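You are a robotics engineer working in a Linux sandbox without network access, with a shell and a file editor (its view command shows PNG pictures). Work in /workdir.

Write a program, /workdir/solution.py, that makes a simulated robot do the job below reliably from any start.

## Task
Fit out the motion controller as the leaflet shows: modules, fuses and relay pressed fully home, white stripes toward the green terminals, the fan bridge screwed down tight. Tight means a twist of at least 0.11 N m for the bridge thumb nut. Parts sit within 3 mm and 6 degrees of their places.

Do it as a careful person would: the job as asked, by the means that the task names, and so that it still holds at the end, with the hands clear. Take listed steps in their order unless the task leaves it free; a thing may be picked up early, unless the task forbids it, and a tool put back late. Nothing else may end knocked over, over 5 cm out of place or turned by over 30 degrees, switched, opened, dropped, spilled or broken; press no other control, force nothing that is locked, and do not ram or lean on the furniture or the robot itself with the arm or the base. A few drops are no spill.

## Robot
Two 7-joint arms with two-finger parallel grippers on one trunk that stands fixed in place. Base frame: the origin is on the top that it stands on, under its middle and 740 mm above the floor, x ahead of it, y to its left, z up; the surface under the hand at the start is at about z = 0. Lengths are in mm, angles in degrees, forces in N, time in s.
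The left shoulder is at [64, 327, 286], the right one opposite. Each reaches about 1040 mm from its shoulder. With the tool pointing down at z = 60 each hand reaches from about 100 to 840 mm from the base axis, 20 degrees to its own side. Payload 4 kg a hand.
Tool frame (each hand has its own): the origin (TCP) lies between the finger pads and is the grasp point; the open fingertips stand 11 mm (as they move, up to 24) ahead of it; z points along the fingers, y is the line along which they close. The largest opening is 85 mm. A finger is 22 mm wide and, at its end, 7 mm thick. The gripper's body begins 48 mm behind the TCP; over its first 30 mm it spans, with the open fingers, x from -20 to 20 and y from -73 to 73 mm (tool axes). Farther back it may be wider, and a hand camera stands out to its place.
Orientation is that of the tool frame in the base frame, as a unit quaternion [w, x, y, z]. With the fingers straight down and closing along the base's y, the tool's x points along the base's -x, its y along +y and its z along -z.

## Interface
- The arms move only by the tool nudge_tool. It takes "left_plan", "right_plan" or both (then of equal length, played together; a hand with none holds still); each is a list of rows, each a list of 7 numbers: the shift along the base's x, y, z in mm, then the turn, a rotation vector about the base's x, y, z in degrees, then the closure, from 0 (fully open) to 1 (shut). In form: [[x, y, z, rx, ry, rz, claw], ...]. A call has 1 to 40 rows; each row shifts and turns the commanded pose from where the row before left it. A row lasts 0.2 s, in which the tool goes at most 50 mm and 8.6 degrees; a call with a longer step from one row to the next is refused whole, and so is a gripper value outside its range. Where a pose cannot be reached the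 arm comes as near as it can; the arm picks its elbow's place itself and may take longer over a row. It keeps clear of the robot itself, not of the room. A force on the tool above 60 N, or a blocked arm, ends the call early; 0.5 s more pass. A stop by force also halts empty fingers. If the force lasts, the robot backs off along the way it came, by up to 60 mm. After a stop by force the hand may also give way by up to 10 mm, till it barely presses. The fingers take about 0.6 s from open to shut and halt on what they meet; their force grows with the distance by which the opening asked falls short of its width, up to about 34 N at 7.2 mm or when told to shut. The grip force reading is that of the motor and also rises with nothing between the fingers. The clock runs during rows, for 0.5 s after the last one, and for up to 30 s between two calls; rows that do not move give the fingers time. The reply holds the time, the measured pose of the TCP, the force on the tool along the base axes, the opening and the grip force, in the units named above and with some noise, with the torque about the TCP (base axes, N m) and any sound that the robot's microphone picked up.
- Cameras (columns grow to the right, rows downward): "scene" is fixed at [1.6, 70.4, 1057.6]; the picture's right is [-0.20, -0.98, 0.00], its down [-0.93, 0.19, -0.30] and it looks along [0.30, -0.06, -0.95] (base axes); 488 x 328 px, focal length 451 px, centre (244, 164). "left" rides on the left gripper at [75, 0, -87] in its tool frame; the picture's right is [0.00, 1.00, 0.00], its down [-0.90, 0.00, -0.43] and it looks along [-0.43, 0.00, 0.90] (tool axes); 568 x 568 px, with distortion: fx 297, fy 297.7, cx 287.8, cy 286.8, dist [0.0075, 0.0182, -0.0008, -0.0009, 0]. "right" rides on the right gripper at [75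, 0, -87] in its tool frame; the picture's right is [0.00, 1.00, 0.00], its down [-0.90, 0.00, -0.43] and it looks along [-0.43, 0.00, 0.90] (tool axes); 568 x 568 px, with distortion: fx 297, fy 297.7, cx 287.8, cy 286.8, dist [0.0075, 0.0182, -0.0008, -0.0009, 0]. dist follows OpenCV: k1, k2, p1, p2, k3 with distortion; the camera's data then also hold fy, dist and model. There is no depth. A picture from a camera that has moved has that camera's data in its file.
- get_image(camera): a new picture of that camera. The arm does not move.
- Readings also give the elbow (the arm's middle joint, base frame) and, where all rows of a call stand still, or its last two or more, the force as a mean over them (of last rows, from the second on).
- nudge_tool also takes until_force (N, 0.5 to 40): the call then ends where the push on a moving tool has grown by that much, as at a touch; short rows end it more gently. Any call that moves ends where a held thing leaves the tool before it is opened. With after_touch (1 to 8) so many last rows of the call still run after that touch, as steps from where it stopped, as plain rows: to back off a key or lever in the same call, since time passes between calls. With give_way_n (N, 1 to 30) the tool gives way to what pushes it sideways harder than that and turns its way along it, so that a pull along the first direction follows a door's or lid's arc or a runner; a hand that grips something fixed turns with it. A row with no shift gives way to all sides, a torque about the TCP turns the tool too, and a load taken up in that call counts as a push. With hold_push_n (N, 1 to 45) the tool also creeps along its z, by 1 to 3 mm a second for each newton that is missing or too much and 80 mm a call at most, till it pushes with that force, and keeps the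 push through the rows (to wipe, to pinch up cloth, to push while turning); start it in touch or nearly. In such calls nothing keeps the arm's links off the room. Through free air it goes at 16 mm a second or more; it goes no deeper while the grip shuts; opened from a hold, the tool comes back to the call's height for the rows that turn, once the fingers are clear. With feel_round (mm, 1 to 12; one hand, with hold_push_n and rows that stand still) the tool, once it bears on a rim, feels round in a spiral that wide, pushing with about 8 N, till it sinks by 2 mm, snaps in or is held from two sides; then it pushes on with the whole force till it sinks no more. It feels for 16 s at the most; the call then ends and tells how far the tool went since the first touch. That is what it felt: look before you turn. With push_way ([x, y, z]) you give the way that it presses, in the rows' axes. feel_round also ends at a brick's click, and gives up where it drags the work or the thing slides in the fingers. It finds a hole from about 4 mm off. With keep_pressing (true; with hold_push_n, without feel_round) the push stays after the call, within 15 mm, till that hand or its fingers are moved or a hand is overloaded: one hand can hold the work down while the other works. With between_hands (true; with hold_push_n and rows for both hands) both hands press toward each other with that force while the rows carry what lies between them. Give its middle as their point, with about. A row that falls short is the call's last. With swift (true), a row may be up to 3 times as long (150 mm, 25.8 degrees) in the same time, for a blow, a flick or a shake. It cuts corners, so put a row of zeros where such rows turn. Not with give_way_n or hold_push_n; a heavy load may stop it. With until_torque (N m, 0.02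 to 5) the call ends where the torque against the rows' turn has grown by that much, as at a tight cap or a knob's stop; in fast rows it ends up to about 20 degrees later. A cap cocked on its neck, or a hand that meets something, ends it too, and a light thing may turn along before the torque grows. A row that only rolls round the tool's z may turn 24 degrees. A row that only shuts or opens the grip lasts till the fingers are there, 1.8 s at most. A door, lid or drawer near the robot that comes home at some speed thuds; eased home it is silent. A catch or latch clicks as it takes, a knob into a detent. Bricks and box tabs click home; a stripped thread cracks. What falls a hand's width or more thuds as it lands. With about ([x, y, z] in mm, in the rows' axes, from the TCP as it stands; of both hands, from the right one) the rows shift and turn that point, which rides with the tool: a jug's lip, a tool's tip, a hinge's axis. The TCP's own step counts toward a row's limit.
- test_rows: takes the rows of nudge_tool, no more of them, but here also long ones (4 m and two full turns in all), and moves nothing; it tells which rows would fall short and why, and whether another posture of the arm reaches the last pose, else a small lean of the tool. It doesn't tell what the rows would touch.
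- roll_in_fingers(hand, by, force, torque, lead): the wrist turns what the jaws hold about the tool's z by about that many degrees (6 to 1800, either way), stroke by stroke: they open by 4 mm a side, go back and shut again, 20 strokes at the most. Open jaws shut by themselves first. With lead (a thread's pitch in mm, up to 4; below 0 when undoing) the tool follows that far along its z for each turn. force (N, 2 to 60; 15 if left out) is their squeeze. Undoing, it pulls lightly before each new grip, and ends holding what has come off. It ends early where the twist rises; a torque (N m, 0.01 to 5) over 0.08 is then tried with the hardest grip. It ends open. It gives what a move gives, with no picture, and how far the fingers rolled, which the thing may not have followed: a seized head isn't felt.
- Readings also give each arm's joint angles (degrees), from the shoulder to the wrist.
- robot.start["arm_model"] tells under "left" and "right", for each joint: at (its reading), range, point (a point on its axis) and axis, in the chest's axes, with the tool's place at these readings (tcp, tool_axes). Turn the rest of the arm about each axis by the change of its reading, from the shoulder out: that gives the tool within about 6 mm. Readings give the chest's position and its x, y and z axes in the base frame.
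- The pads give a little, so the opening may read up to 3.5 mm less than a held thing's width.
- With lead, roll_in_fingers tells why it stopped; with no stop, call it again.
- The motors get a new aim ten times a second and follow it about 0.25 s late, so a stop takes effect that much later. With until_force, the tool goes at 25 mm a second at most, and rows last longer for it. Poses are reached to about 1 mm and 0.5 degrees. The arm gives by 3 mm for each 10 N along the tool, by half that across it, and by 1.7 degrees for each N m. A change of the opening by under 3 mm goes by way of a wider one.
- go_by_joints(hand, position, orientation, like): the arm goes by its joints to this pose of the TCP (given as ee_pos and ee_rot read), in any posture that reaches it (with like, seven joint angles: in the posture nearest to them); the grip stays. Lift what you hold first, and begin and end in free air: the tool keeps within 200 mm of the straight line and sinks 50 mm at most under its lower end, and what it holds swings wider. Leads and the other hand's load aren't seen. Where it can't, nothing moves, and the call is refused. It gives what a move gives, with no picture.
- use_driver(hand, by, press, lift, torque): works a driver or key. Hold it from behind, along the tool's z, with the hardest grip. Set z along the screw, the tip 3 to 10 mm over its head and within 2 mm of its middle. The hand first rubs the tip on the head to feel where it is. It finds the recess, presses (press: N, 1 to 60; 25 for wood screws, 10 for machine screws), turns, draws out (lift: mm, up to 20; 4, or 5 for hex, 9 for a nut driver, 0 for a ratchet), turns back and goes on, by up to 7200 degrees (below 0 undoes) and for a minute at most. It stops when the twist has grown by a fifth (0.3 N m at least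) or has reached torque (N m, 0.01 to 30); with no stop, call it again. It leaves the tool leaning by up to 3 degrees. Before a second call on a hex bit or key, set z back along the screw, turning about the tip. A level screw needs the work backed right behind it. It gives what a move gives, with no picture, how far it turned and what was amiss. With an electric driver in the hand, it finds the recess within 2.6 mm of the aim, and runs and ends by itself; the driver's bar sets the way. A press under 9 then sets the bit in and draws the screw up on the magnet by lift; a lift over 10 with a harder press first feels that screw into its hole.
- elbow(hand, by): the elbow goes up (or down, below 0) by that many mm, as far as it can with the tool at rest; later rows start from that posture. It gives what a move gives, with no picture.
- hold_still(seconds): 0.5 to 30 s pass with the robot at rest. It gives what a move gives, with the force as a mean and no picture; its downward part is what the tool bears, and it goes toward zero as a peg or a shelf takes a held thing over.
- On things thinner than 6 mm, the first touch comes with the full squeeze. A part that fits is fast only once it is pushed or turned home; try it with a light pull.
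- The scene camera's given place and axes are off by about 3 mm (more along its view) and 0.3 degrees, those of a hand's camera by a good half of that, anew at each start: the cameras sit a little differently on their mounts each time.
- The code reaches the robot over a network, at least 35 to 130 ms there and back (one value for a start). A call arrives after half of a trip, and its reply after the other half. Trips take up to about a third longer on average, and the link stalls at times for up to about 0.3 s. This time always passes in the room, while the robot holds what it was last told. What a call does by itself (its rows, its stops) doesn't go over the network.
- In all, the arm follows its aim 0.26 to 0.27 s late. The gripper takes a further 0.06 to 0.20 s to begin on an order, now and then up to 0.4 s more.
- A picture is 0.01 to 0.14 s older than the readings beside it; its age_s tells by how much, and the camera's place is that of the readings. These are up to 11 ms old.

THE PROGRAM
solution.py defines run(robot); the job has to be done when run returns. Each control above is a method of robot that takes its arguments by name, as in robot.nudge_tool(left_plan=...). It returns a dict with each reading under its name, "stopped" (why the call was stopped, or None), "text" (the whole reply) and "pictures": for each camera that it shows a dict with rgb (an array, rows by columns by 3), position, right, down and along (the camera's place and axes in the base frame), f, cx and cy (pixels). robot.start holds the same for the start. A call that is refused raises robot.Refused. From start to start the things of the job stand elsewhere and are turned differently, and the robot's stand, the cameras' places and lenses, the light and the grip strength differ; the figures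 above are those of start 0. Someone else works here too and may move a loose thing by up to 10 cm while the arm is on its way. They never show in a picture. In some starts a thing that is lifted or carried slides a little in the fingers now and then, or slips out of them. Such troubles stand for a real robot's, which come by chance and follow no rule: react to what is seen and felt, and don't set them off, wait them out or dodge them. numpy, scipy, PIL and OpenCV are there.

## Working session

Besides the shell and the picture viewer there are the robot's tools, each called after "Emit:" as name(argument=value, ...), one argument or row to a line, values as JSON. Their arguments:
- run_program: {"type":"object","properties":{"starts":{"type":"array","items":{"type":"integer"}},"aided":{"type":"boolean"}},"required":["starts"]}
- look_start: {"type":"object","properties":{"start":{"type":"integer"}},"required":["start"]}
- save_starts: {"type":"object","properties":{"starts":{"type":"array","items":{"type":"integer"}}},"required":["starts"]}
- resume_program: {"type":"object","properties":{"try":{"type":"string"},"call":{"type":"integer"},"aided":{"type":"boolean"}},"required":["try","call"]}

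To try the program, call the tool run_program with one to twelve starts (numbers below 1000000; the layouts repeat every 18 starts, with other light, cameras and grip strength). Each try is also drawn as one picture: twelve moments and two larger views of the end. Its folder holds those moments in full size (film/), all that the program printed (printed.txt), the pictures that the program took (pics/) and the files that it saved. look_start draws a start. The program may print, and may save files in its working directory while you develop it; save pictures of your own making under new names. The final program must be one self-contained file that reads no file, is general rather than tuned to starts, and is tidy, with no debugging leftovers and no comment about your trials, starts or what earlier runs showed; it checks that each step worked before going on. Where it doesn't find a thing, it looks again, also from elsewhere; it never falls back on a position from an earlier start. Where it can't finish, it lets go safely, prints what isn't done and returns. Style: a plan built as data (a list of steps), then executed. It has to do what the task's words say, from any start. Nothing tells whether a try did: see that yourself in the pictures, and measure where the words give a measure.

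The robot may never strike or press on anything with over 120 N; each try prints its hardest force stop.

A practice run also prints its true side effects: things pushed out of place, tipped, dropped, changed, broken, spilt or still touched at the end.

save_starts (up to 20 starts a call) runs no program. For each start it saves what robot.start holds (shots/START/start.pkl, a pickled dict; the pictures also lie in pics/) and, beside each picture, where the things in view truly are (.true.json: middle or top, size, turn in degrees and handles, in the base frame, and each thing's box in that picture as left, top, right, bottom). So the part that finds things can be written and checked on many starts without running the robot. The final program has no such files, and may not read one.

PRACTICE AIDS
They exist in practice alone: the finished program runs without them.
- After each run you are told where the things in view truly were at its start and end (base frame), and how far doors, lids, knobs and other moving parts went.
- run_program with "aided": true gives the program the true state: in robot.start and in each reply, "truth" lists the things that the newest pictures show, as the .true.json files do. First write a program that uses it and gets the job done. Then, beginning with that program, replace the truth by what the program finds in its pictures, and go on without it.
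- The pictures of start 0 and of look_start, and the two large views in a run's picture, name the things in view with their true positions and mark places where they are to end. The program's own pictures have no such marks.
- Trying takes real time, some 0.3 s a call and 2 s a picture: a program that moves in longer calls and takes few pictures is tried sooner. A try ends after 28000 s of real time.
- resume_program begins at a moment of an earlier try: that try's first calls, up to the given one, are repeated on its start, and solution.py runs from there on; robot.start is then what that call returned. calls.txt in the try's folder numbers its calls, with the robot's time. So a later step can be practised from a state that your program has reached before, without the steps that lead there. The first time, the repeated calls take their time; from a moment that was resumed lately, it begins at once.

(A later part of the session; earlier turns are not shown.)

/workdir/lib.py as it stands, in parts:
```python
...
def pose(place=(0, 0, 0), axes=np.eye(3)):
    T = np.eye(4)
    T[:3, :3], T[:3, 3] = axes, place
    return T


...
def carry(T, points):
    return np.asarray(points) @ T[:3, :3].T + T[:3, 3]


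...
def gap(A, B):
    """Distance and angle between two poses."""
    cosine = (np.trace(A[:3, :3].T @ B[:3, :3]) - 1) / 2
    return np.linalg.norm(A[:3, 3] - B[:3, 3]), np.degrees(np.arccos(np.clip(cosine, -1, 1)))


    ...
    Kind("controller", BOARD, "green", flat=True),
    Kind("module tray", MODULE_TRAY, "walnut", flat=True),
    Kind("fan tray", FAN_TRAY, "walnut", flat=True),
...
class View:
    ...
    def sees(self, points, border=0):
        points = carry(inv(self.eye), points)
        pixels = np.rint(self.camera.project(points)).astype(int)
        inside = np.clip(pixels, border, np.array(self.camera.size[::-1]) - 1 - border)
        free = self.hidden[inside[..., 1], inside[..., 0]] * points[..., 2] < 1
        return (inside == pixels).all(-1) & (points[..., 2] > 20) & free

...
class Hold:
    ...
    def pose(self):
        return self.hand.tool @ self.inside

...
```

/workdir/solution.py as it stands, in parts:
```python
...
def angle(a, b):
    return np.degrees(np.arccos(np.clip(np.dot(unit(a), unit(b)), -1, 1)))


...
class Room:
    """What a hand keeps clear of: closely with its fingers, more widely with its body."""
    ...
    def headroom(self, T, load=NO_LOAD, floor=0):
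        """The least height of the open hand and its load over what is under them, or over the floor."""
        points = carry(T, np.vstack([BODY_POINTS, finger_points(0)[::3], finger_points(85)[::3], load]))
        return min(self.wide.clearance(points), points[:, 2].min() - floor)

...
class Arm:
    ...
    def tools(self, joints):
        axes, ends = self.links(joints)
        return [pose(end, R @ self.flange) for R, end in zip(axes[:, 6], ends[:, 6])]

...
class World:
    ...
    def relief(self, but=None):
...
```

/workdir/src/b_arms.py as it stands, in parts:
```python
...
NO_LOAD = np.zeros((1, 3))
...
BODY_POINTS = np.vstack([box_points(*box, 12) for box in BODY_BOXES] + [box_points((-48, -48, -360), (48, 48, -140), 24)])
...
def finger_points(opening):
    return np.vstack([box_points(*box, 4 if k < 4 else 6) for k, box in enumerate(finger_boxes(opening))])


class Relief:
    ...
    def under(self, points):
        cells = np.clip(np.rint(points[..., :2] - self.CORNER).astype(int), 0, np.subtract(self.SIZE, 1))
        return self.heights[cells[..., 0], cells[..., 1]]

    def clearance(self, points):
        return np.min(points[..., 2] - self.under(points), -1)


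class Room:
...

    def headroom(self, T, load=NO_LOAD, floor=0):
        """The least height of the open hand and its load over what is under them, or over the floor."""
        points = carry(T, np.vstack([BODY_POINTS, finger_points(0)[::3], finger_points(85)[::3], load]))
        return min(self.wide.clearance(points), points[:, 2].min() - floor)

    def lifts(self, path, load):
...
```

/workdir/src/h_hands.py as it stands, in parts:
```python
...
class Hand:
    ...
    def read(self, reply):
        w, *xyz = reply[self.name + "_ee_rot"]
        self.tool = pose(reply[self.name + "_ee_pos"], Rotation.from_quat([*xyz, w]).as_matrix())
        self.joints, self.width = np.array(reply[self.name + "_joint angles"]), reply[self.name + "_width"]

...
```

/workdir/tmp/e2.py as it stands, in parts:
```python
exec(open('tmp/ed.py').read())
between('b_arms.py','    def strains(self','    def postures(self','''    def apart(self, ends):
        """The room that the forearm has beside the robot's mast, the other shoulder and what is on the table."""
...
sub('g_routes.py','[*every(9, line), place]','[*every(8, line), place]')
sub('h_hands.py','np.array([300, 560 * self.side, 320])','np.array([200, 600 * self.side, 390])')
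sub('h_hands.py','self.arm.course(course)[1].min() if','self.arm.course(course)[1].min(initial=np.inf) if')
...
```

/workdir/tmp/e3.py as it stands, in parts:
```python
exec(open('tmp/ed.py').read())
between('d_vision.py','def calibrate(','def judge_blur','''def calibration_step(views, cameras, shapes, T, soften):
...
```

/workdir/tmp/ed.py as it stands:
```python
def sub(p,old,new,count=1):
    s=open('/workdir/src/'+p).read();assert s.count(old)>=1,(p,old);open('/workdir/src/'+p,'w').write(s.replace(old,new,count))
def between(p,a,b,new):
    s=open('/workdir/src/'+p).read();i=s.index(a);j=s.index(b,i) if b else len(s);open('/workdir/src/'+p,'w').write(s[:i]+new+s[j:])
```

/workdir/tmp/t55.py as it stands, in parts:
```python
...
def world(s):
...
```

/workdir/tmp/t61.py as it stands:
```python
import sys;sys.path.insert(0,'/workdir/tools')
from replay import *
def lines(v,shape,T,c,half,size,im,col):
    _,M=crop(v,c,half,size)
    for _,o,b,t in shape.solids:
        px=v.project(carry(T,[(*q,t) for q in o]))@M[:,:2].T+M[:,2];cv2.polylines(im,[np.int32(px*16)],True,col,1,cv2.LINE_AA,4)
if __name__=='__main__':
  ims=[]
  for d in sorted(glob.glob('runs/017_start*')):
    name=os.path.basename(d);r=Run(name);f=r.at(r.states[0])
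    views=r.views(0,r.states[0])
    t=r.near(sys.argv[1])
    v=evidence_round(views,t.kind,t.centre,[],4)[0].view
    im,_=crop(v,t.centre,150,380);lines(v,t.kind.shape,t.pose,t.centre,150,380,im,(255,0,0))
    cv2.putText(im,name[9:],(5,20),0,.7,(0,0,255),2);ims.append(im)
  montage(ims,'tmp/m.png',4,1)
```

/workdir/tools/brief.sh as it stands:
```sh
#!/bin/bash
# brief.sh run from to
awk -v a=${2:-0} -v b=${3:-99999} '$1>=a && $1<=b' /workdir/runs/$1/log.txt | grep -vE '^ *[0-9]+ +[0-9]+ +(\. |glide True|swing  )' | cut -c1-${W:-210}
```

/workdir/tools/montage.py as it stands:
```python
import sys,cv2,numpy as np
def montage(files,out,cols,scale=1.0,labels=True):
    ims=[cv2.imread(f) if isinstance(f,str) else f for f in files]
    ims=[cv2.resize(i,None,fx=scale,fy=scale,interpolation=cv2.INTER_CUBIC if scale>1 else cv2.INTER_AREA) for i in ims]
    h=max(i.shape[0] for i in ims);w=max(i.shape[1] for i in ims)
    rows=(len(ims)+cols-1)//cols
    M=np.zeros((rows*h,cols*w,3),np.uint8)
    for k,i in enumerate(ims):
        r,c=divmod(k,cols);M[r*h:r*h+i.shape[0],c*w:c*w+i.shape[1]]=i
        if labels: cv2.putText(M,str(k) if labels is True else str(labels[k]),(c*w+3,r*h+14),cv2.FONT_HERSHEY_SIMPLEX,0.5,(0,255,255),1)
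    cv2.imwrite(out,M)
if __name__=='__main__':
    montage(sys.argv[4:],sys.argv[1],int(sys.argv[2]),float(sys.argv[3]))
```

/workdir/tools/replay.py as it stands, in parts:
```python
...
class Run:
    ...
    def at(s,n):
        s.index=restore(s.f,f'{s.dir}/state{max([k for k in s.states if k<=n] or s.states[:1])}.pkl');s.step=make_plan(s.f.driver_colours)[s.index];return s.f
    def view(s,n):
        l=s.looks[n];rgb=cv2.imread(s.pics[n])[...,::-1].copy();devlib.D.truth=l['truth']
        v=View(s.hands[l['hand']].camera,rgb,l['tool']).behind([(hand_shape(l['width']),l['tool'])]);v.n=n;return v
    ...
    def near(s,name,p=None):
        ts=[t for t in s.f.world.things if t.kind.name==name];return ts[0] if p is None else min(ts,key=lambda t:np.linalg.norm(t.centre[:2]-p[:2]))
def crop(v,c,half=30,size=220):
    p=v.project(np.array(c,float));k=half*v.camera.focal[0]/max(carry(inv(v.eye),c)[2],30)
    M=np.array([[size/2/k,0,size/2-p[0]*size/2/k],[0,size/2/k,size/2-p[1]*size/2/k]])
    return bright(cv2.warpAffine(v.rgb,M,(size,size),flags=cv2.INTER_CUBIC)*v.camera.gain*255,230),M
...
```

View /workdir/tmp/m.png

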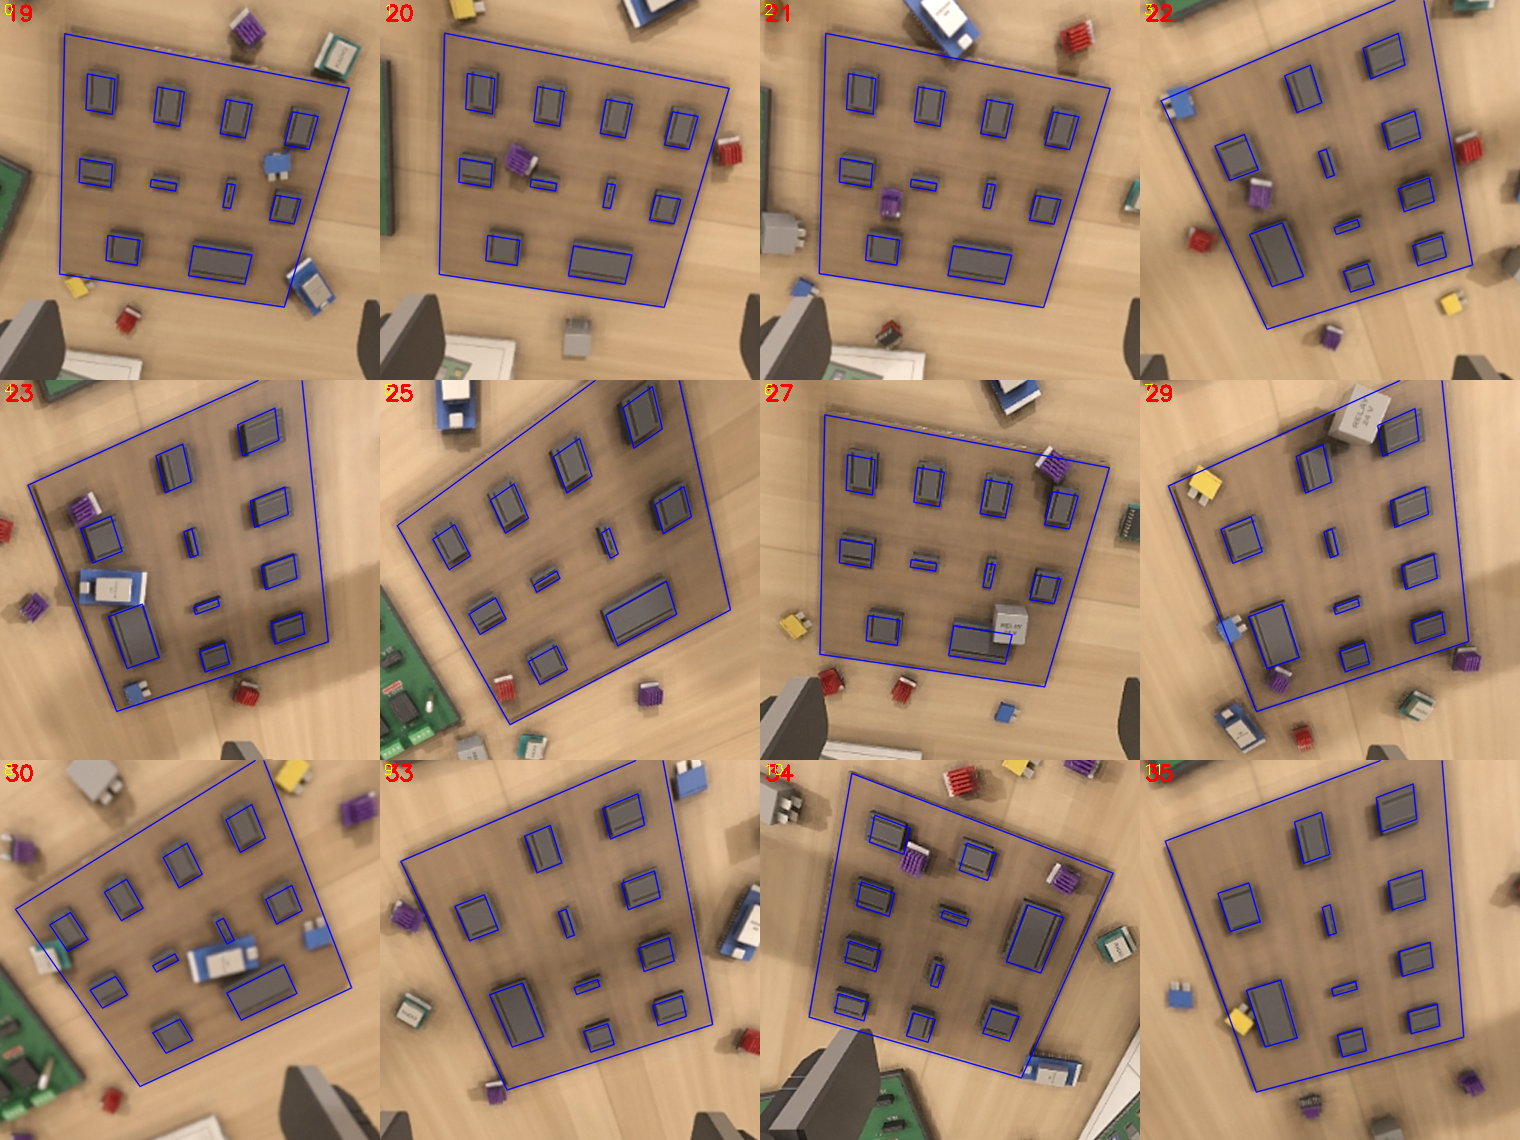

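```bash
cd /workdir && cat > tmp/t62.py <<'E'
import sys;sys.path.insert(0,'/workdir/tools');sys.path.insert(0,'/workdir/tmp')
from replay import *
from t61 import lines
r=Run('017_start35');last=None
for n in r.states:
    f=r.at(n);t=r.near('module tray')
    if last is None or gap(last,t.pose)[0]>0.01: print(n,f.surveys,t.centre,np.degrees(np.arctan2(t.pose[1,0],t.pose[0,0])))
    last=t.pose
ims=[]
for n in sorted(r.looks):
    if n>620: break
    f=r.at(n);t=r.near('module tray');v=r.view(n)
    if np.mean(v.sees(carry(t.pose,t.kind.shape.corners)))>0.3 and n>r.states[0]:
        im,_=crop(v,t.centre,150,250);lines(v,t.kind.shape,t.pose,t.centre,150,250,im,(255,0,0))
        cv2.putText(im,str(n),(5,30),0,.7,(0,0,255),2);ims.append(im)
print(len(ims));montage(ims[::max(1,len(ims)//24)][:24],'tmp/m.png',6,1)
E
OMP_NUM_THREADS=1 python tmp/t62.py; tools/brief.sh 017_start35 0 640 | cut -c1-200 | grep -v "glide\|swing" | head -120
```

```text
88 1 [334.15 191.23   8.25] -93.9674219879901
679 2 [320.98 169.69   8.25] -98.36987628370225
45
  88    169 survey 85s ['red', 'purple', 'red', 'purple', 'purple'] [('controller', [342.0, -47.0]), ('module tray', [334.0, 191.0]), ('fan bridge', [410.0, -370.0]), ('fan tray', [346.0, -273.0]), ('
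  88    169 ===== red driver (axis 1 socket) 205 MB real 699 cpu 86
 100    211 locate red driver q2.3 a0.00 [454.2 -20.1  11. ] T0 yaw177 | err [ 0.2 -0.1  0. ] true T0 yaw177.0 3s
 100    211 locate purple driver q2.4 a0.00 [460.3 -67.2  11. ] T0 yaw-178 | err [ 0.3 -0.2  0. ] true T0 yaw-178.0 3s
 100    211 leg left last c18+3 tilts 0,0 w8-15 o20.9 grasp [-0.   0.  36.2] 0s
 104    223 seen red driver [-0.4  0.2 -0.   0.   0.   0.3] q2.3 a0.00
 114    238 in hand [-0.6  0.   1.  -0.1  0.6 -0.1] [368.   18.9  42. ] T1 yaw-89 | err [-0.   0.9 -1. ] true T0 yaw-89.0
 114    238 seen controller [-0.  -0.1  0.   0.  -0.   0.1] q1.9 a0.00
 116    242 lowered [-0.5  0.4 -1. ]
 117    243 release [ 0.4  0.3 -0. ]
 121    248 seen controller [ 0.3 -0.2  0.  -0.  -0.  -0. ] q1.9 a0.00
 121    248 seen red driver [ 0.1 -0.   0.1  0.6  0.4  1.1] q1.8 a0.00
 121    248 ===== purple driver (axis 2 socket) 205 MB real 858 cpu 98
 133    264 locate purple driver q-2.3 a0.06 NONE near [460.3 -67.2  11. ] T0 yaw-178 | err [ 7.3 48.8  0. ] true T0 yaw-178.0 4s
 157    303 locate purple driver q2.4 a0.00 [ 453.5 -115.5   11. ] T0 yaw-178 | err [0.5 0.5 0. ] true T0 yaw-178.0 3s
 157    303 locate spacer q2.4 a0.00 [ 450.3 -149.2   15. ] T0 yaw152 | err [ 0.3 -0.2 -0. ] true T0 yaw-65.0 1s
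 157    303 leg left last c16+3 tilts 0,0 w8-15 o20.9 grasp [-0.   0.  36.2] 0s
 161    311 seen purple driver [-0.1 -0.   0.  -0.  -0.  -0.3] q2.5 a0.00
 171    326 in hand [-0.2 -0.  -0.1 -0.1 -0.  -0.1] [369.2 -13.6  42.7] T0 yaw-89 | err [ 0.2 -0.6 -0.3] true T0 yaw-88.0
 171    326 seen controller [-0.2  0.  -0.   0.  -0.   0. ] q2.2 a0.00
 173    330 lowered [-0.1  0.5  0. ]
 174    331 release [ 0.5  0.3 -0.5]
 178    336 seen controller [ 0.1 -0.  -0.  -0.  -0.   0. ] q2.0 a0.00
 178    336 seen purple driver [ 0.2 -0.   0.4  0.7  0.7  1.3] q1.9 a0.00
 178    336 ===== red driver (axis 3 socket) 205 MB real 1071 cpu 120
 190    351 locate red driver q2.2 a0.00 [181.1 200.8  11. ] T0 yaw49 | err [ 0.1 -0.2  0. ] true T0 yaw48.0 3s
 190    351 leg right last c51+19 tilts 0,0 w8-15 o20.1 grasp [-0.  -0.  36.2] 0s
 197    367 seen red driver [ 0.   0.2 -0.   0.  -0.   0.2] q2.4 a0.00
 207    385 in hand [-0.2  0.3 -0.2  0.   0.1 -0.1] [370.1 -45.5  42.8] T0 yaw-89 | err [ 0.1  0.5 -0.2] true T0 yaw-89.0
 207    385 seen controller [-0.1  0.6  0.  -0.   0.  -0.1] q2.1 a0.00
 209    389 lowered [-0.1  0.6  0.2]
 210    390 release [-0.4 -0.6 -0.2]
 214    395 seen controller [ 0.  -0.2  0.  -0.  -0.   0.1] q2.0 a0.00
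 214    395 seen red driver [-0.   0.1  1.1 -0.7 -0.  -0. ] q2.3 a0.00
 214    395 ===== purple driver (axis 4 socket) 205 MB real 1204 cpu 128
 226    414 locate purple driver q2.4 a0.00 [247.9 342.9  11.1] T0 yaw14 | err [-0.1 -0.1  0.1] true T0 yaw15.0 3s
 226    414 leg left to [282. 474.   0.] c76+0 tilts 20,20 w16-23 o28.6 grasp [ 5.8  0.  27. ] 7s
 233    437 seen purple driver [ 0.1 -0.1  0.  -0.  -0.   1.1] q2.4 a0.00
 243    452 release [-0.  -0.2  0.7]
 245    454 ===== purple driver (axis 4 socket) 243 MB real 1322 cpu 143
 258    470 locate purple driver q2.4 a0.00 [282.3 473.8  11.1] T0 yaw30 | err [ 0.3 -0.2  0.1] true T0 yaw31.0 3s
 258    470 leg left last c28+12 tilts 0,0 w8-15 o20.1 grasp [-0.  -0.  36.2] 0s
 262    482 seen purple driver [ 0.4  0.2 -0.   0.  -0.   0.7] q2.5 a0.00
 272    496 in hand [-0.4  0.1 -0.3 -0.   0.3  0.1] [371.6 -77.1  43.2] T1 yaw-89 | err [ 0.6 -0.1  0.2] true T0 yaw-89.0
 272    496 seen controller [-0.4  0.1  0.   0.  -0.   0. ] q2.1 a0.00
 274    500 lowered [0.  1.1 0.3]
 275    502 release [ 0.2  0.9 -0.6]
 279    506 seen controller [ 0.2 -0.1 -0.   0.  -0.   0. ] q1.9 a0.00
 279    506 seen purple driver [ 0.   0.1  1.1 -0.3  0.1  0.2] q2.4 a0.00
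 279    506 ===== purple driver (axis 5 socket) 243 MB real 1421 cpu 151
 291    522 locate purple driver q2.2 a0.00 [392.9 314.7   7.4] T97 yaw81 | err [-0.1  0.7 -0.6] true T98 yaw81.0 3s
 291    522 leg left to [444. 387.   0.] c75+6 tilts 37,60 w16-23 o28.6 grasp [21.   0.  23.2] 3s
 295    531 seen purple driver [-0.3  0.2  0.  -0.   0.   0.3] q2.0 a0.00
 305    547 release [-0.   0.7  1.3]
 307    550 ===== purple driver (axis 5 socket) 243 MB real 1509 cpu 160
 320    565 locate purple driver q2.3 a0.00 [444.4 388.1  11.1] T0 yaw-90 | err [-0.6  0.1  0.1] true T0 yaw-90.0 3s
 320    565 leg left last c17+1 tilts 0,0 w8-15 o20.9 grasp [-0.   0.  36.2] 0s
 324    575 seen purple driver [ 0.2  0.2  0.  -0.   0.  -0.4] q2.3 a0.00
 332    586 release [-337.2   56.    37.2]
 334    589 FAIL in advance : it slipped out of the fingers
 334    589 ===== purple driver (axis 5 socket) 243 MB real 1579 cpu 167
 347    607 locate purple driver q-1.0 a0.35 NONE near [420.8 228.3  19.1] T0 yaw-90 | err [ -22.2 -158.7    8.1] true T0 yaw-90.0 8s
 371    645 locate purple driver q2.4 a0.00 [443.5 387.2  11.1] T0 yaw-90 | err [0.5 0.2 0.1] true T0 yaw-90.0 3s
 371    645 leg left last c17+1 tilts 0,0 w8-15 o20.9 grasp [-0.   0.  36.2] 0s
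 375    653 seen purple driver [ 0.2 -0.6 -0.  -0.   0.   0. ] q2.3 a0.00
 385    667 in hand [-0.5  0.1 -0.2 -0.  -0.1 -0.1] [ 370.6 -109.2   42.7] T0 yaw-89 | err [ 0.6 -0.2 -0.3] true T0 yaw-89.0
 385    667 seen controller [-0.1 -0.2  0.  -0.  -0.   0.2] q1.7 a0.00
 387    671 lowered [-0.   0.3  1.4]
 388    672 release [ 0.4  0.6 -0.8]
 392    676 seen controller [ 0.2 -0.1 -0.   0.  -0.  -0.1] q2.0 a0.00
 392    676 seen purple driver [ 0.2 -0.   0.7  0.4  0.6  1.1] q1.7 a0.00
 392    676 ===== blue fuse (15 A socket) 243 MB real 1798 cpu 190
 404    692 locate blue fuse q2.4 a0.00 [462.8 182.2   2.5] T87 yaw-26 | err [-0.2  0.2 -0.5] true T87 yaw155.0 2s
 404    692 locate yellow fuse q1.8 a0.00 [420.5 216.5  10.5] T87 yaw-61 | err [-0.5  0.5 -0.5] true T87 yaw120.0 3s
 404    692 leg left last c53+7 tilts 67,20 w15-22 o27.1 grasp [ -0.  -16.7  29.7] 2s
 409    712 seen blue fuse [-0.   0.1 -0.   0.   0.  -0.8] q2.5 a0.00
 416    720 short , 6, 7, 8, 9, 10 (row 4: joint 4 at its end (1 is at the shoulder); short by 5.0 mm and 5.0 degrees; another posture of the arm reaches the last pose)
 420    730 in hand [-0.   0.  -0.1 -0.   0.2  0.1] [326.6  31.   42.3] T0 yaw-89 | err [ 3.6 -0.  -0.7] true T15 yaw89.0
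 420    730 seen controller [ 0.1  0.4  0.  -0.  -0.   0.1] q1.7 a0.00
 422    733 lowered [ 0.5  0.2 -0.7]
 424    736 release [ 1.6  2.2 -1.9]
 426    740 FAIL in advance : it did not snap into its socket
 426    740 ===== blue fuse (15 A socket) 243 MB real 1934 cpu 203
 439    759 locate blue fuse q2.2 a0.00 [313.5  29.1  14.1] T87 yaw-89 | err [-0.5  0.1 -0.9] true T87 yaw91.0 5s
 439    759 leg left to [444.  397.1   2. ] c131+1 tilts 33,33 w15-22 o27.1 grasp [ -0.  -24.4   6.5] 4s
 443    775 seen blue fuse [-0.3  0.3  0.   0.   0.   0.1] q2.4 a0.00
 453    790 release [-0.2  0.6  0.9]
 455    793 ===== blue fuse (15 A socket) 243 MB real 2041 cpu 215
 468    808 locate blue fuse q2.4 a0.00 [444.4 387.    2.5] T87 yaw-179 | err [ 0.4 -0.  -0.5] true T87 yaw-180.0 2s
 468    808 leg right last c69+16 tilts 57,30 w15-22 o27.1 grasp [ -0.  -19.6  32.1] 0s
 475    824 seen blue fuse [ 0.1 -0.   0.   0.   0.  -0.2] q2.2 a0.00
 485    839 in hand [ 0.   0.2  0.1 -0.1  0.  -0.2] [326.3  31.3  42.1] T0 yaw-89 | err [0.3 0.3 0.1] true T0 yaw-89.0
 485    839 seen controller [-0.1 -0.   0.  -0.  -0.  -0.1] q1.7 a0.00
 487    843 lowered [-0.6 -0.4 -0. ]
 488    844 release [-0.5  0.3 -0.1]
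 490    847 FAIL in withdraw : stopped in row 2 (right hand): the arm was blocked (arm near the robot's body); the commanded pose is now the measured one
 490    847 FAIL in advance : stopped in row 2 (right hand): the arm was blocked (arm near the robot's body); the commanded pose is now the measured one
 490    847 ===== blue fuse (15 A socket) 243 MB real 2154 cpu 224
 502    871 locate blue fuse q2.2 a0.00 [326.5  31.6  24.4] T0 yaw-89 | err [-0.5 -0.4  0.4] true T1 yaw-89.0 4s
 502    871 ===== yellow fuse (20 A socket) 243 MB real 2198 cpu 230
 514    888 locate yellow fuse q2.2 a0.00 [408.2 184.5  10.5] T87 yaw-65 | err [ 0.2 -0.5 -0.5] true T87 yaw115.0 6s
 514    888 leg left to [434.8 382.8   2. ] c5+0 tilts 0,0 w1-24 o29.9 grasp [  0.3 -22.1  11.4] 4s
 521    911 seen yellow fuse [-0.   0.2  0.  -0.   0.  -0.2] q2.5 a0.00
 524    916 release [ 169.3  -21.1 -116.1]
 526    919 FAIL in advance : the fingers met something
 526    919 ===== yellow fuse (20 A socket) 243 MB real 2307 cpu 245
 539    934 locate yellow fuse q2.3 a0.00 [408.3 184.7  10.5] T87 yaw114 | err [ 0.3 -0.3 -0.5] true T87 yaw115.0 4s
 539    934 leg left to [434.7 382.9   2. ] c2+0 tilts 0,0 w1-25 o30.1 grasp [-0.3 22.1 11.5] 2s
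 543    944 seen yellow fuse [-0.  -0.   0.  -0.   0.  -0.5] q2.4 a0.00
 546    949 release [-169.2   20.9 -114. ]
 548    952 FAIL in advance : the fingers met something
 548    952 ===== yellow fuse (20 A socket) 243 MB real 2375 cpu 254
 561    966 locate yellow fuse q2.4 a0.00 [408.3 184.6  10.5] T87 yaw114 | err [ 0.3 -0.4 -0.5] true T87 yaw115.0 4s
 561    966 leg left to [434.8 382.8   2. ] c2+0 tilts 0,0 w1-25 o30.9 grasp [ 0.4 22.1 11.6] 2s
 565    977 seen yellow fuse [-0.1 -0.   0.   0.   0.  -0.2] q2.5 a0.00
 568    982 release [-169.5   21.1 -115.3]
 570    984 FAIL in advance : the fingers met something
 570    984 ===== yellow fuse (20 A socket) 243 MB real 2447 cpu 264
 583   1000 locate yellow fuse q2.3 a0.00 [408.3 184.6  10.5] T87 yaw-66 | err [ 0.3 -0.4 -0.5] true T87 yaw115.0 4s
 583   1000 leg left to [434.8 382.8   2. ] c2+0 tilts 0,0 w1-28 o33.1 grasp [  0.9 -21.9  12.1] 2s
```

View /workdir/tmp/m.png

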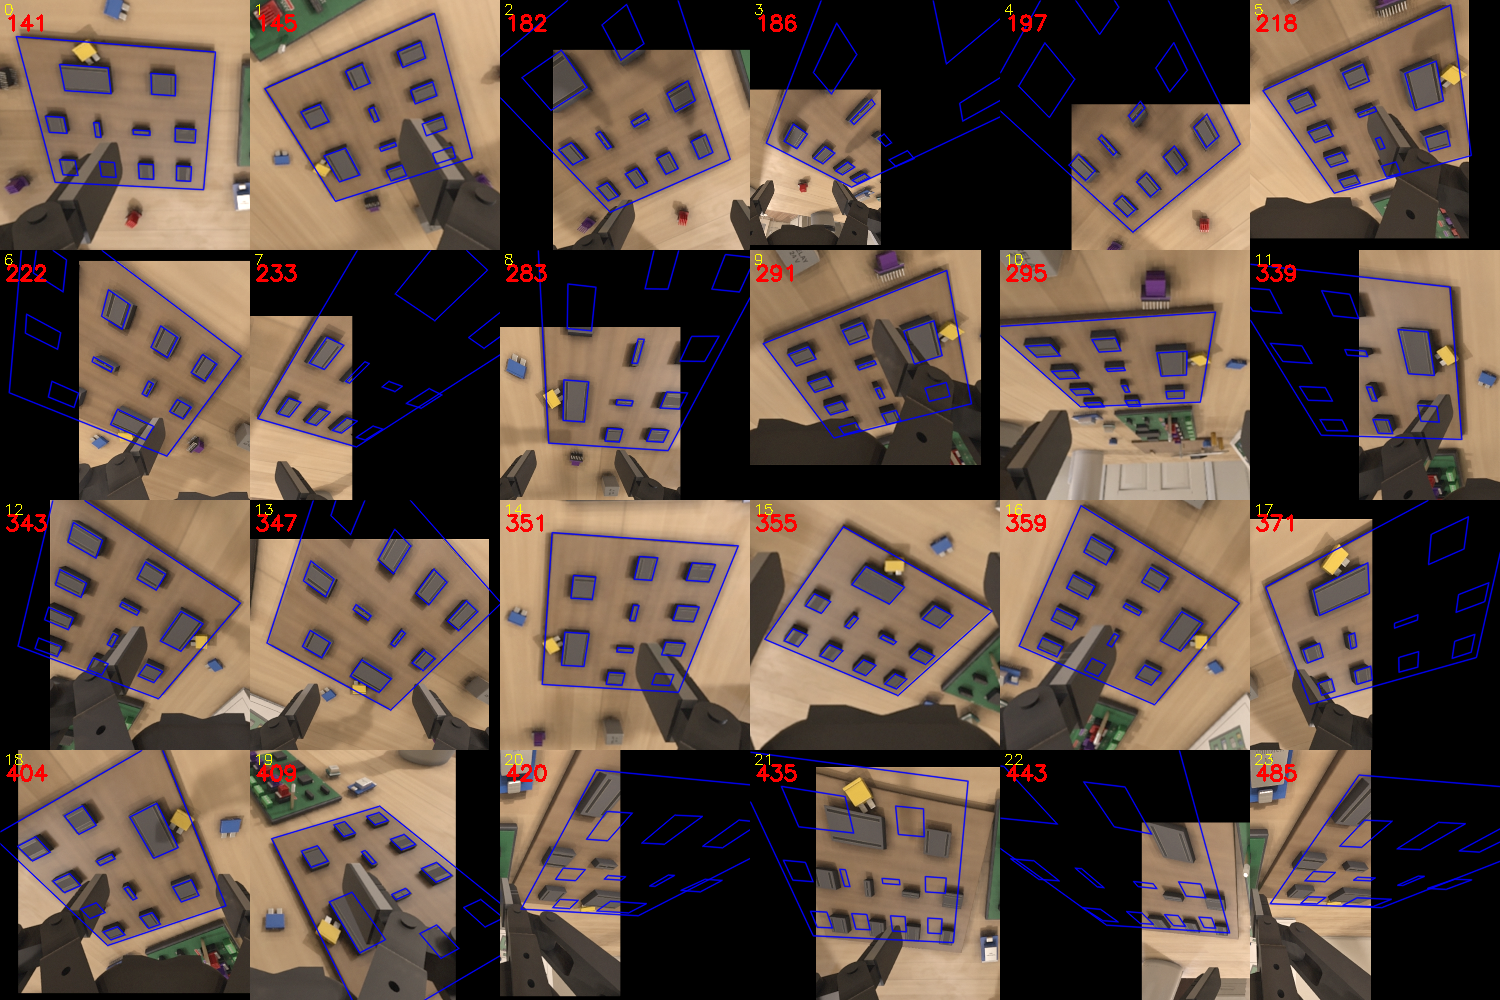

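```bash
cd /workdir && awk '$1>=404 && $1<=426' runs/017_start35/log.txt | cut -c1-220; cat runs/017_start35/printed.txt | tail -30; ls runs/017_start35
```

```text
 404    692 locate blue fuse q2.4 a0.00 [462.8 182.2   2.5] T87 yaw-26 | err [-0.2  0.2 -0.5] true T87 yaw155.0 2s
 404    692 locate yellow fuse q1.8 a0.00 [420.5 216.5  10.5] T87 yaw-61 | err [-0.5  0.5 -0.5] true T87 yaw120.0 3s
 404    692 leg left last c53+7 tilts 67,20 w15-22 o27.1 grasp [ -0.  -16.7  29.7] 2s
 405    701    . nudge l  [388.9 194.8  85.4] F [ 0.9 -0.1  0.2] w 85.0  
 407    711    . nudge l  [470.4 200.1 109.6] F [-0.5  0.6  0.1] w 85.0  
 408    712    . go_by l  [470.8 198.6 110.2] F [ 0.5 -0.3  0.2] w 85.0  1s
 408    712 glide True False [0.4 0.1] [-29.4  66.  -29.6  83.  -26.2  78.8 137.2]
 409    712 seen blue fuse [-0.   0.1 -0.   0.   0.  -0.8] q2.5 a0.00
 410    713    . nudge l  [470.9 198.8 110.2] F [ 0.4  0.1 -0.4] w 27.2  
 411    714    . nudge l  [470.2 199.3  54.9] F [-1.2  0.  -0.9] w 27.2  
 412    717    . nudge l {'until_force': 4} [471.  198.6  19.8] F [ 0.9  1.  -0.2] w 27.2  
 413    718    . nudge l  [471.  198.6  19.9] F [-0.6 -0.6  0.6] w 19.0  
 414    719    . nudge l {'until_force': 5} [472.  198.8  30.2] F [-0.2  0.7  0.8] w 19.0  
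 415    720    . nudge l  [470.7 199.   60.1] F [0.5 0.2 0.2] w 19.0  
 415    720 glide False False [233.9 103.4] [-28.7  72.1 -29.2  80.2 -23.5  77.  139.1]
 416    720 short , 6, 7, 8, 9, 10 (row 4: joint 4 at its end (1 is at the shoulder); short by 5.0 mm and 5.0 degrees; another posture of the arm reaches the last pose)
 416    720 glide False True [233.9 103.4] [-28.7  72.1 -29.2  80.2 -23.5  77.  139.1]
 417    722    . nudge l  [471.2 199.2  70.8] F [-0.1  0.2  0.3] w 19.0  
 418    728    . go_by l  [310.5  30.   83.5] F [ 0.9 -0.5 -0.1] w 19.4  6s
 418    728 swing LOADED [ 38.2  33.6 -35.7 125.   67.7  41.2  52.1]
 419    730    . nudge l {'until_force': 5} [310.1  30.6  61.3] F [ 0.9 -0.1  1. ] w 19.4  
 420    730 in hand [-0.   0.  -0.1 -0.   0.2  0.1] [326.6  31.   42.3] T0 yaw-89 | err [ 3.6 -0.  -0.7] true T15 yaw89.0
 420    730 seen controller [ 0.1  0.4  0.  -0.  -0.   0.1] q1.7 a0.00
 421    731    . nudge l  [309.7  31.   52.5] F [ 0.7  0.6 -0.3] w 19.4  
 422    733    . nudge l {'until_force': 12} [310.1  30.3  42.3] F [-1.   2.   9.2] w 19.3  
 422    733 lowered [ 0.5  0.2 -0.7]
 423    734    . nudge l {'hold_push_n': 14} [311.3  29.5  42.1] F [ 0.9  0.3 12.7] w 19.3  
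 424    736    . nudge l {'hold_push_n': 28} [311.4  29.1  41.3] F [-1.7  2.1 27.4] w 19.3  
 424    736 release [ 1.6  2.2 -1.9]
 425    739    . nudge l  [311.   29.1  42.1] F [ 0.5 -0.1 -0.3] w 27.7  
 426    740    . nudge l  [309.8  31.   93.6] F [-0.8  0.  -0.7] w 27.7  
 426    740 FAIL in advance : it did not snap into its socket
 426    740 ===== blue fuse (15 A socket) 243 MB real 1934 cpu 203
Fitted: red driver (axis 1 socket)
Fitted: purple driver (axis 2 socket)
Fitted: red driver (axis 3 socket)
Fitted: purple driver (axis 4 socket)
purple driver (axis 5 socket): it slipped out of the fingers
Fitted: purple driver (axis 5 socket)
blue fuse (15 A socket): it did not snap into its socket
blue fuse (15 A socket): stopped in row 2 (right hand): the arm was blocked (arm near the robot's body); the commanded pose is now the measured one
Fitted: blue fuse (15 A socket)
yellow fuse (20 A socket): the fingers met something
yellow fuse (20 A socket): the fingers met something
yellow fuse (20 A socket): the fingers met something
yellow fuse (20 A socket): the fingers met something
Fitted: yellow fuse (20 A socket)
relay (relay socket): it slipped out of the fingers
Fitted: relay (relay socket)
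Fitted: radio (radio socket)
Fitted: processor (processor socket)
spacer (first stud): it is not seen to be home
Fitted: spacer (first stud)
Fitted: spacer (second stud)
Fitted: fan bridge (both studs)
Fitted: thumb nut (first stud)
Fitted: thumb nut (second stud)
The controller is fitted out.
calls.txt
film
film.png
log.txt
looks.pkl
pics
printed.txt
solution.py
start.pkl
state1012.pkl
state1047.pkl
state121.pkl
state178.pkl
state214.pkl
state245.pkl
state279.pkl
state307.pkl
state334.pkl
state392.pkl
state426.pkl
state455.pkl
state490.pkl
state502.pkl
state526.pkl
state548.pkl
state570.pkl
state679.pkl
state707.pkl
state744.pkl
state771.pkl
state829.pkl
state863.pkl
state88.pkl
state897.pkl
state930.pkl
state942.pkl
state975.pkl
```

```bash
cd /workdir && cat > tmp/t63.py <<'E'
import sys;sys.path.insert(0,'/workdir/tools')
from replay import *
r=Run('017_start35');f=r.at(404);h=r.hands['left']
a=np.array([-28.7,71,-29.2,80.2,-23.5,77.,139.1]);b=np.array([38.2,33.6,-35.7,125.,67.7,41.2,52.1])
room=Room(f.world.relief(r.near('blue fuse')))
for T in h.arm.tools(np.linspace(a,b,20)): print(T[:3,3],round(angle(T[:3,2],-Z)),room.headroom(T).round())
E
OMP_NUM_THREADS=1 python tmp/t63.py; sed -n 410,424p runs/017_start35/calls.txt | cut -c1-400; grep -n "def swing" -A12 runs/017_start35/solution.py | tail -30;  grep -n "def clear_between" -A12 runs/017_start35/solution.py
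```

```text
[476.41 202.05  59.68] 66 -1838.0
[451.32 189.37  51.19] 62 -1823.0
[428.21 180.95  43.35] 57 -1808.0
[407.72 176.07  36.31] 53 -1792.0
[390.32 173.89  30.22] 48 -5.0
[376.3  173.52  25.19] 44 -20.0
[365.71 174.05  21.35] 40 -26.0
[358.44 174.59  18.77] 36 -29.0
[354.18 174.32  17.51] 32 -30.0
[352.46 172.5   17.6 ] 28 -30.0
[352.64 168.55  19.06] 24 -27.0
[354.01 162.03  21.84] 21 -23.0
[355.76 152.69  25.9 ] 18 -17.0
[357.05 140.45  31.15] 16 -2.0
[357.06 125.44  37.48] 15 -13.0
[355.02 107.97  44.74] 15 -18.0
[350.23  88.5   52.78] 15 -24.0
[342.13  67.67  61.41] 16 12.0
[330.31  46.21  70.44] 18 24.0
[314.53  24.94  79.65] 20 34.0
410 713.0 s nudge_tool
411 714.2 s nudge_tool
412 716.8 s nudge_tool
413 717.9 s nudge_tool
414 719.3 s nudge_tool
415 720.4 s nudge_tool
416 720.6 s test_rows
417 721.6 s nudge_tool
418 727.8 s go_by_joints
419 729.5 s nudge_tool
420 729.6 s get_image
421 731.4 s nudge_tool
422 733.1 s nudge_tool
423 734.5 s nudge_tool
424 736.5 s nudge_tool
76:def swing(a, b):
77-    """The shortest turn from direction a to direction b, as a rotation vector."""
78-    axis = np.cross(a, b)
79-    return axis / (np.linalg.norm(axis) + 1e-12) * angle(a, b)
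80-
81-
82-def arc(start, end, long_way):
83-    """Poses 12 mm or 2.7 degrees apart on the straight line from start to end, spinning about the vertical the short or long way."""
84-    change = end[:3, :3] @ start[:3, :3].T
85-    spin = np.degrees(np.arctan2(change[1, 0] - change[0, 1], change[0, 0] + change[1, 1]))
86-    lean = rotvec(turn(Z, -spin)[:3, :3] @ change)
87-    spin -= 360 * long_way * np.sign(spin)
88-    way = end[:3, 3] - start[:3, 3]
--
1539:    def swing(self, course, room, load, posture):
1540-        """Goes to the start of a course by the joints, if that way is clear."""
1541-        lack = 45 - room.headroom(self.aim, load)
1542-        if lack > 3:
1543-            self.move(shift(z=min(lack, 100)) @ self.aim)
1544-        return self.clear_between(self.joints, posture, room, load) and self.turn_joints(course[0], posture)
1545-
1546-    def glide(self, course, room, load, long_way):
1547-        """Goes to the start of a course on a straight line, low over what is in between, if all of it is in reach."""
1548-        line = arc(self.aim, course[0], long_way)
1549-        lifts = room.lifts(line, load)
1550-        path = [shift(z=lift) @ T for lift, T in zip(lifts, line)]
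1551-        if lifts.max() > 200 or not self.in_reach([path[0], *every(9, path), *course]):
1519:    def clear_between(self, start, end, room, load):
1520-        """Whether the hand stays clear of things, and near to the straight line, as its joints turn from start to end."""
1521-        path = [self.arm.forward(joints)[0] for joints in np.linspace(start, end, 20)]
1522-        places = np.array(path)[:, :3, 3]
1523-        stray = np.linalg.norm(places[:, None] - np.linspace(places[0], places[-1]), axis=2).min(1).max()
1524-        if stray > 190 or places[:, 2].min() < places[[0, -1], 2].min() - 45:
1525-            return False
1526-        least = min(20, room.headroom(path[0], load) - 3, room.headroom(path[-1], load) - 3)
1527-        return all(room.headroom(T, load) > least for T in path)
1528-
1529-    def turn_joints(self, T, posture):
1530-        """Goes to a pose by the joints; tells whether the robot took the order."""
1531-        x, y, z, w = Rotation.from_matrix(T[:3, :3]).as_quat()
```

```bash
cd /workdir && cat > tmp/e1.py <<'E'
exec(open('tmp/ed.py').read())
sub('b_arms.py','''    def headroom(self, T, load=NO_LOAD, floor=0):
        """The least height of the open hand and its load over what is under them, or over the floor."""
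        points = carry(T, np.vstack([BODY_POINTS, finger_points(0)[::3], finger_points(85)[::3], load]))
        return min(self.wide.clearance(points), points[:, 2].min() - floor)
''','''    def headrooms(self, T, load=NO_LOAD, floor=0):
        """The heights of points on the hand, open or shut, and on its load over what is under them, or over the floor."""
        points = carry(T, np.vstack([BODY_POINTS, finger_points(0)[::3], finger_points(85)[::3], load]))
        return points[:, 2] - np.maximum(self.wide.under(points), floor)

    def headroom(self, T, load=NO_LOAD, floor=0):
        return self.headrooms(T, load, floor).min()
''')
sub('h_hands.py','''        least = min(20, room.headroom(path[0], load) - 3, room.headroom(path[-1], load) - 3)
        return all(room.headroom(T, load) > least for T in path)
''','''        least = np.minimum(np.minimum(room.headrooms(path[0], load), room.headrooms(path[-1], load)) - 3, 20)
        return all(np.all(room.headrooms(T, load) > least) for T in path)
''')
E
python tmp/e1.py; tools/dev.sh; tools/brief.sh 017_start20 340 640 | cut -c1-200 | grep -v "glide\|swing" | head -60; cat tmp/t35.py
```

```text
 344    655 locate blue fuse q2.3 a0.00 [390.1 291.1   2.5] T87 yaw-179 | err [ 0.1  0.1 -0.5] true T87 yaw-180.0 2s
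 344    655 leg right last c59+11 tilts 57,30 w15-22 o27.1 grasp [ 0.  19.6 32.1] 1s
 348    663 seen blue fuse [-0.3 -0.3 -0.  -0.   0.  -0.1] q2.3 a0.00
 358    680 in hand [ 0.4  0.2  0.2 -0.  -0.  -0. ] [323.6 -71.   40.9] T0 yaw90 | err [-0.4 -0.  -0.1] true T0 yaw-90.0
 358    680 seen controller [-0.6 -0.3  0.  -0.  -0.   0. ] q1.7 a0.00
 360    684 lowered [ 0.5 -0.3  0.2]
 361    685 release [ 0.2 -0.2  0.7]
 365    690 seen controller [-0.  -0.1  0.  -0.  -0.  -0.1] q1.8 a0.00
 365    690 seen blue fuse [ 0.   0.1  0.3 -0.8 -0.3  0. ] q1.9 a0.00
 365    690 ===== yellow fuse (20 A socket) 240 MB real 1790 cpu 180
 369    696 REFUSED go_by_joints it found no way there; nothing moved [273.1 -54.7  74.1] [ 52.2  27.7   0.  123.3   0.   29.    7.8] from [ -85.2  -33.1 -126.3  130.8  -46.5   37.7  143.9]
 375    712 locate yellow fuse q2.2 a0.00 [224.    2.2   2.5] T87 yaw-161 | err [ 0.   0.2 -0.5] true T87 yaw-162.0 2s
 375    712 leg right to [273.2 296.1   2. ] c79+3 tilts 7,7 w14-21 o23.1 grasp [ -0.  -23.9   8.3] 8s
 379    728 seen yellow fuse [ 0.3 -0.   0.  -0.  -0.  -0. ] q2.3 a0.00
 382    734 release [272.1  -1.8  98.3]
 384    737 FAIL in advance : the fingers met something
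 384    737 ===== yellow fuse (20 A socket) 240 MB real 1873 cpu 192
 397    753 locate yellow fuse q2.0 a0.00 [223.9   2.1   2.5] T87 yaw-162 | err [-0.1  0.1 -0.5] true T87 yaw-162.0 2s
 397    753 leg right to [273.2 296.1   2. ] c79+3 tilts 7,7 w14-21 o23.1 grasp [ -0.  -23.9   8.3] 6s
 401    769 seen yellow fuse [ 0.4 -0.3  0.   0.   0.   0.6] q2.2 a0.00
 404    775 release [273.1  -1.6  98.2]
 406    778 FAIL in advance : the fingers met something
 406    778 ===== yellow fuse (20 A socket) 240 MB real 1959 cpu 204
 419    796 locate yellow fuse q2.1 a0.00 [224.    2.2   2.5] T87 yaw-161 | err [-0.   0.2 -0.5] true T87 yaw-162.0 2s
 419    796 leg left to [273.2 296.1   2. ] c84+1 tilts 17,17 w14-21 o23.1 grasp [ -0.  -24.4  12.6] 7s
 424    819 seen yellow fuse [-0.1 -0.3 -0.   0.   0.   0.4] q2.1 a0.00
 427    825 release [271.6  -1.4  96.8]
 429    828 FAIL in advance : the fingers met something
 429    828 ===== yellow fuse (20 A socket) 240 MB real 2059 cpu 217
 442    848 locate yellow fuse q2.1 a0.00 [224.1   2.    2.5] T87 yaw-161 | err [ 0.1 -0.  -0.5] true T87 yaw-162.0 2s
 442    848 leg left to [273.2 296.1   2. ] c99+6 tilts 17,17 w14-21 o23.1 grasp [ -0.  -24.4  12.6] 6s
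 446    862 seen yellow fuse [-0.2 -0.   0.  -0.  -0.   0.8] q2.2 a0.00
 456    879 release [ 0.3  0.  -0.4]
 458    882 ===== yellow fuse (20 A socket) 240 MB real 2158 cpu 229
 471    903 locate yellow fuse q2.3 a0.00 [281.7 290.9   2.5] T87 yaw-120 | err [ 0.7 -0.1 -0.5] true T87 yaw-120.0 2s
 471    903 leg right last c49+9 tilts 57,30 w15-22 o27.1 grasp [ -0.  -19.6  32.1] 0s
 478    918 seen yellow fuse [-0.3 -0.1  0.   0.   0.   0.5] q2.4 a0.00
 488    936 in hand [-0.   0.2  0.1 -0.2 -0.3  0.3] [290.5 -72.8  41.9] T0 yaw90 | err [-0.5 -0.8 -0.1] true T1 yaw90.0
 488    936 seen controller [ 0.3 -0.2  0.   0.  -0.  -0.1] q1.9 a0.00
 490    940 lowered [0.2 1.  0.1]
 491    942 release [ 0.4  0.3 -0.2]
 495    947 seen controller [-0.1 -0.1 -0.  -0.  -0.   0. ] q2.1 a0.00
 495    947 seen yellow fuse [-0.  -0.  -0.2 -0.3 -0.1 -0.4] q0.6 a0.84
 495    947 ===== relay (relay socket) 240 MB real 2300 cpu 238
 507    967 locate relay q0.7 a0.77 [474.5 117.6  11.7] T90 yaw96 | err [-0.5 -0.4 -0.3] true T90 yaw96.0 5s
 507    967 leg right to [406.9 283.4  11.9] c77+0 tilts 10,10 w19-26 o31.8 grasp [ 0.  14.7 15.6] 6s
 510    982 seen relay [ 0.  -0.3 -0.   0.   0.  -0.2] q2.0 a0.00
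 520    999 release [-0.  -0.8  0.5]
 522   1002 ===== relay (relay socket) 240 MB real 2411 cpu 252
 535   1018 locate relay q1.0 a0.00 [425.4 289.3  11.7] T90 yaw-151 | err [ 4.4 -1.7 -0.3] true T90 yaw119.0 6s
 535   1018 leg left to [420. 291.   0.] c55+11 tilts 50,40 w19-26 o31.8 grasp [-13.1   0.   30.8] 1s
 542   1048 seen relay [ 0.3  0.8 -0.  -0.   0.   0.2] q1.8 a0.00
 545   1053 release [-19.4  -3.9  22.8]
 547   1056 FAIL in advance : the fingers met something
 547   1056 ===== relay (relay socket) 240 MB real 2504 cpu 263
 560   1072 locate relay q0.9 a0.00 [427.4 296.7  11.9] T90 yaw-52 | err [ 5.4  2.7 -0.1] true T90 yaw116.0 5s
 560   1072 leg right to [420. 291.   0.] c50+16 tilts 30,60 w19-26 o31.8 grasp [-14.8   0.   23.7] 1s
 567   1092 seen relay [-0.6 -0.4 -0.   0.  -0.   0.8] q1.9 a0.00
 577   1112 release [ 0.9  1.4 -2. ]
 579   1115 ===== relay (relay socket) 240 MB real 2617 cpu 274
import sys;sys.path.insert(0,'tools')
from replay import *
import devlib
ims=[];labs=[]
def relocate(run,n,verbose,half=30):
    r=Run(run);f=r.at(n);ks=[k for k in sorted(r.looks) if k<=n][-3:];vs=[r.view(k) for k in ks];t=f.choose(r.step);k=t.kind
    L=[l for l in open(r.dir+'/log.txt') if ' locate ' in l and int(l.split()[0])==n]
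    om=devlib.mismatches;first=[1]
    def mm(views,shape,poses):
        x=om(views,shape,poses)
        if verbose and first and first.pop():
            ev=evidence_round(views,k,carry(poses[np.argmin(x)],shape.centre),f.world.shapes(t),3)
            for T,e in zip(poses,x): m=judge(ev,k,T);print('   ',versus(k,T).split(' true')[0],'%.2f'%e,'q%.2f s%.0f a%.2f'%(m.quality,m.score,agreement(views,shape,T)))
        return x
    devlib.mismatches=mm;print('believed',t.centre)
    ok=f.relocate(vs,t);devlib.mismatches=om;print(run,n,ok,versus(t.kind,t.pose),'q%.1f a%.2f'%(D.q,D.a))
    for v in vs: ims.append(outline(v,t.kind.shape,t.pose,half=t.kind.shape.radius*1.7));labs.append(f'{run[4:]} {n}')
for a in sys.argv[2:]:
    run,n=a.split(':');relocate(run,int(n),int(sys.argv[1]))
montage(ims,'tmp/m.png',6,1,labs)
```

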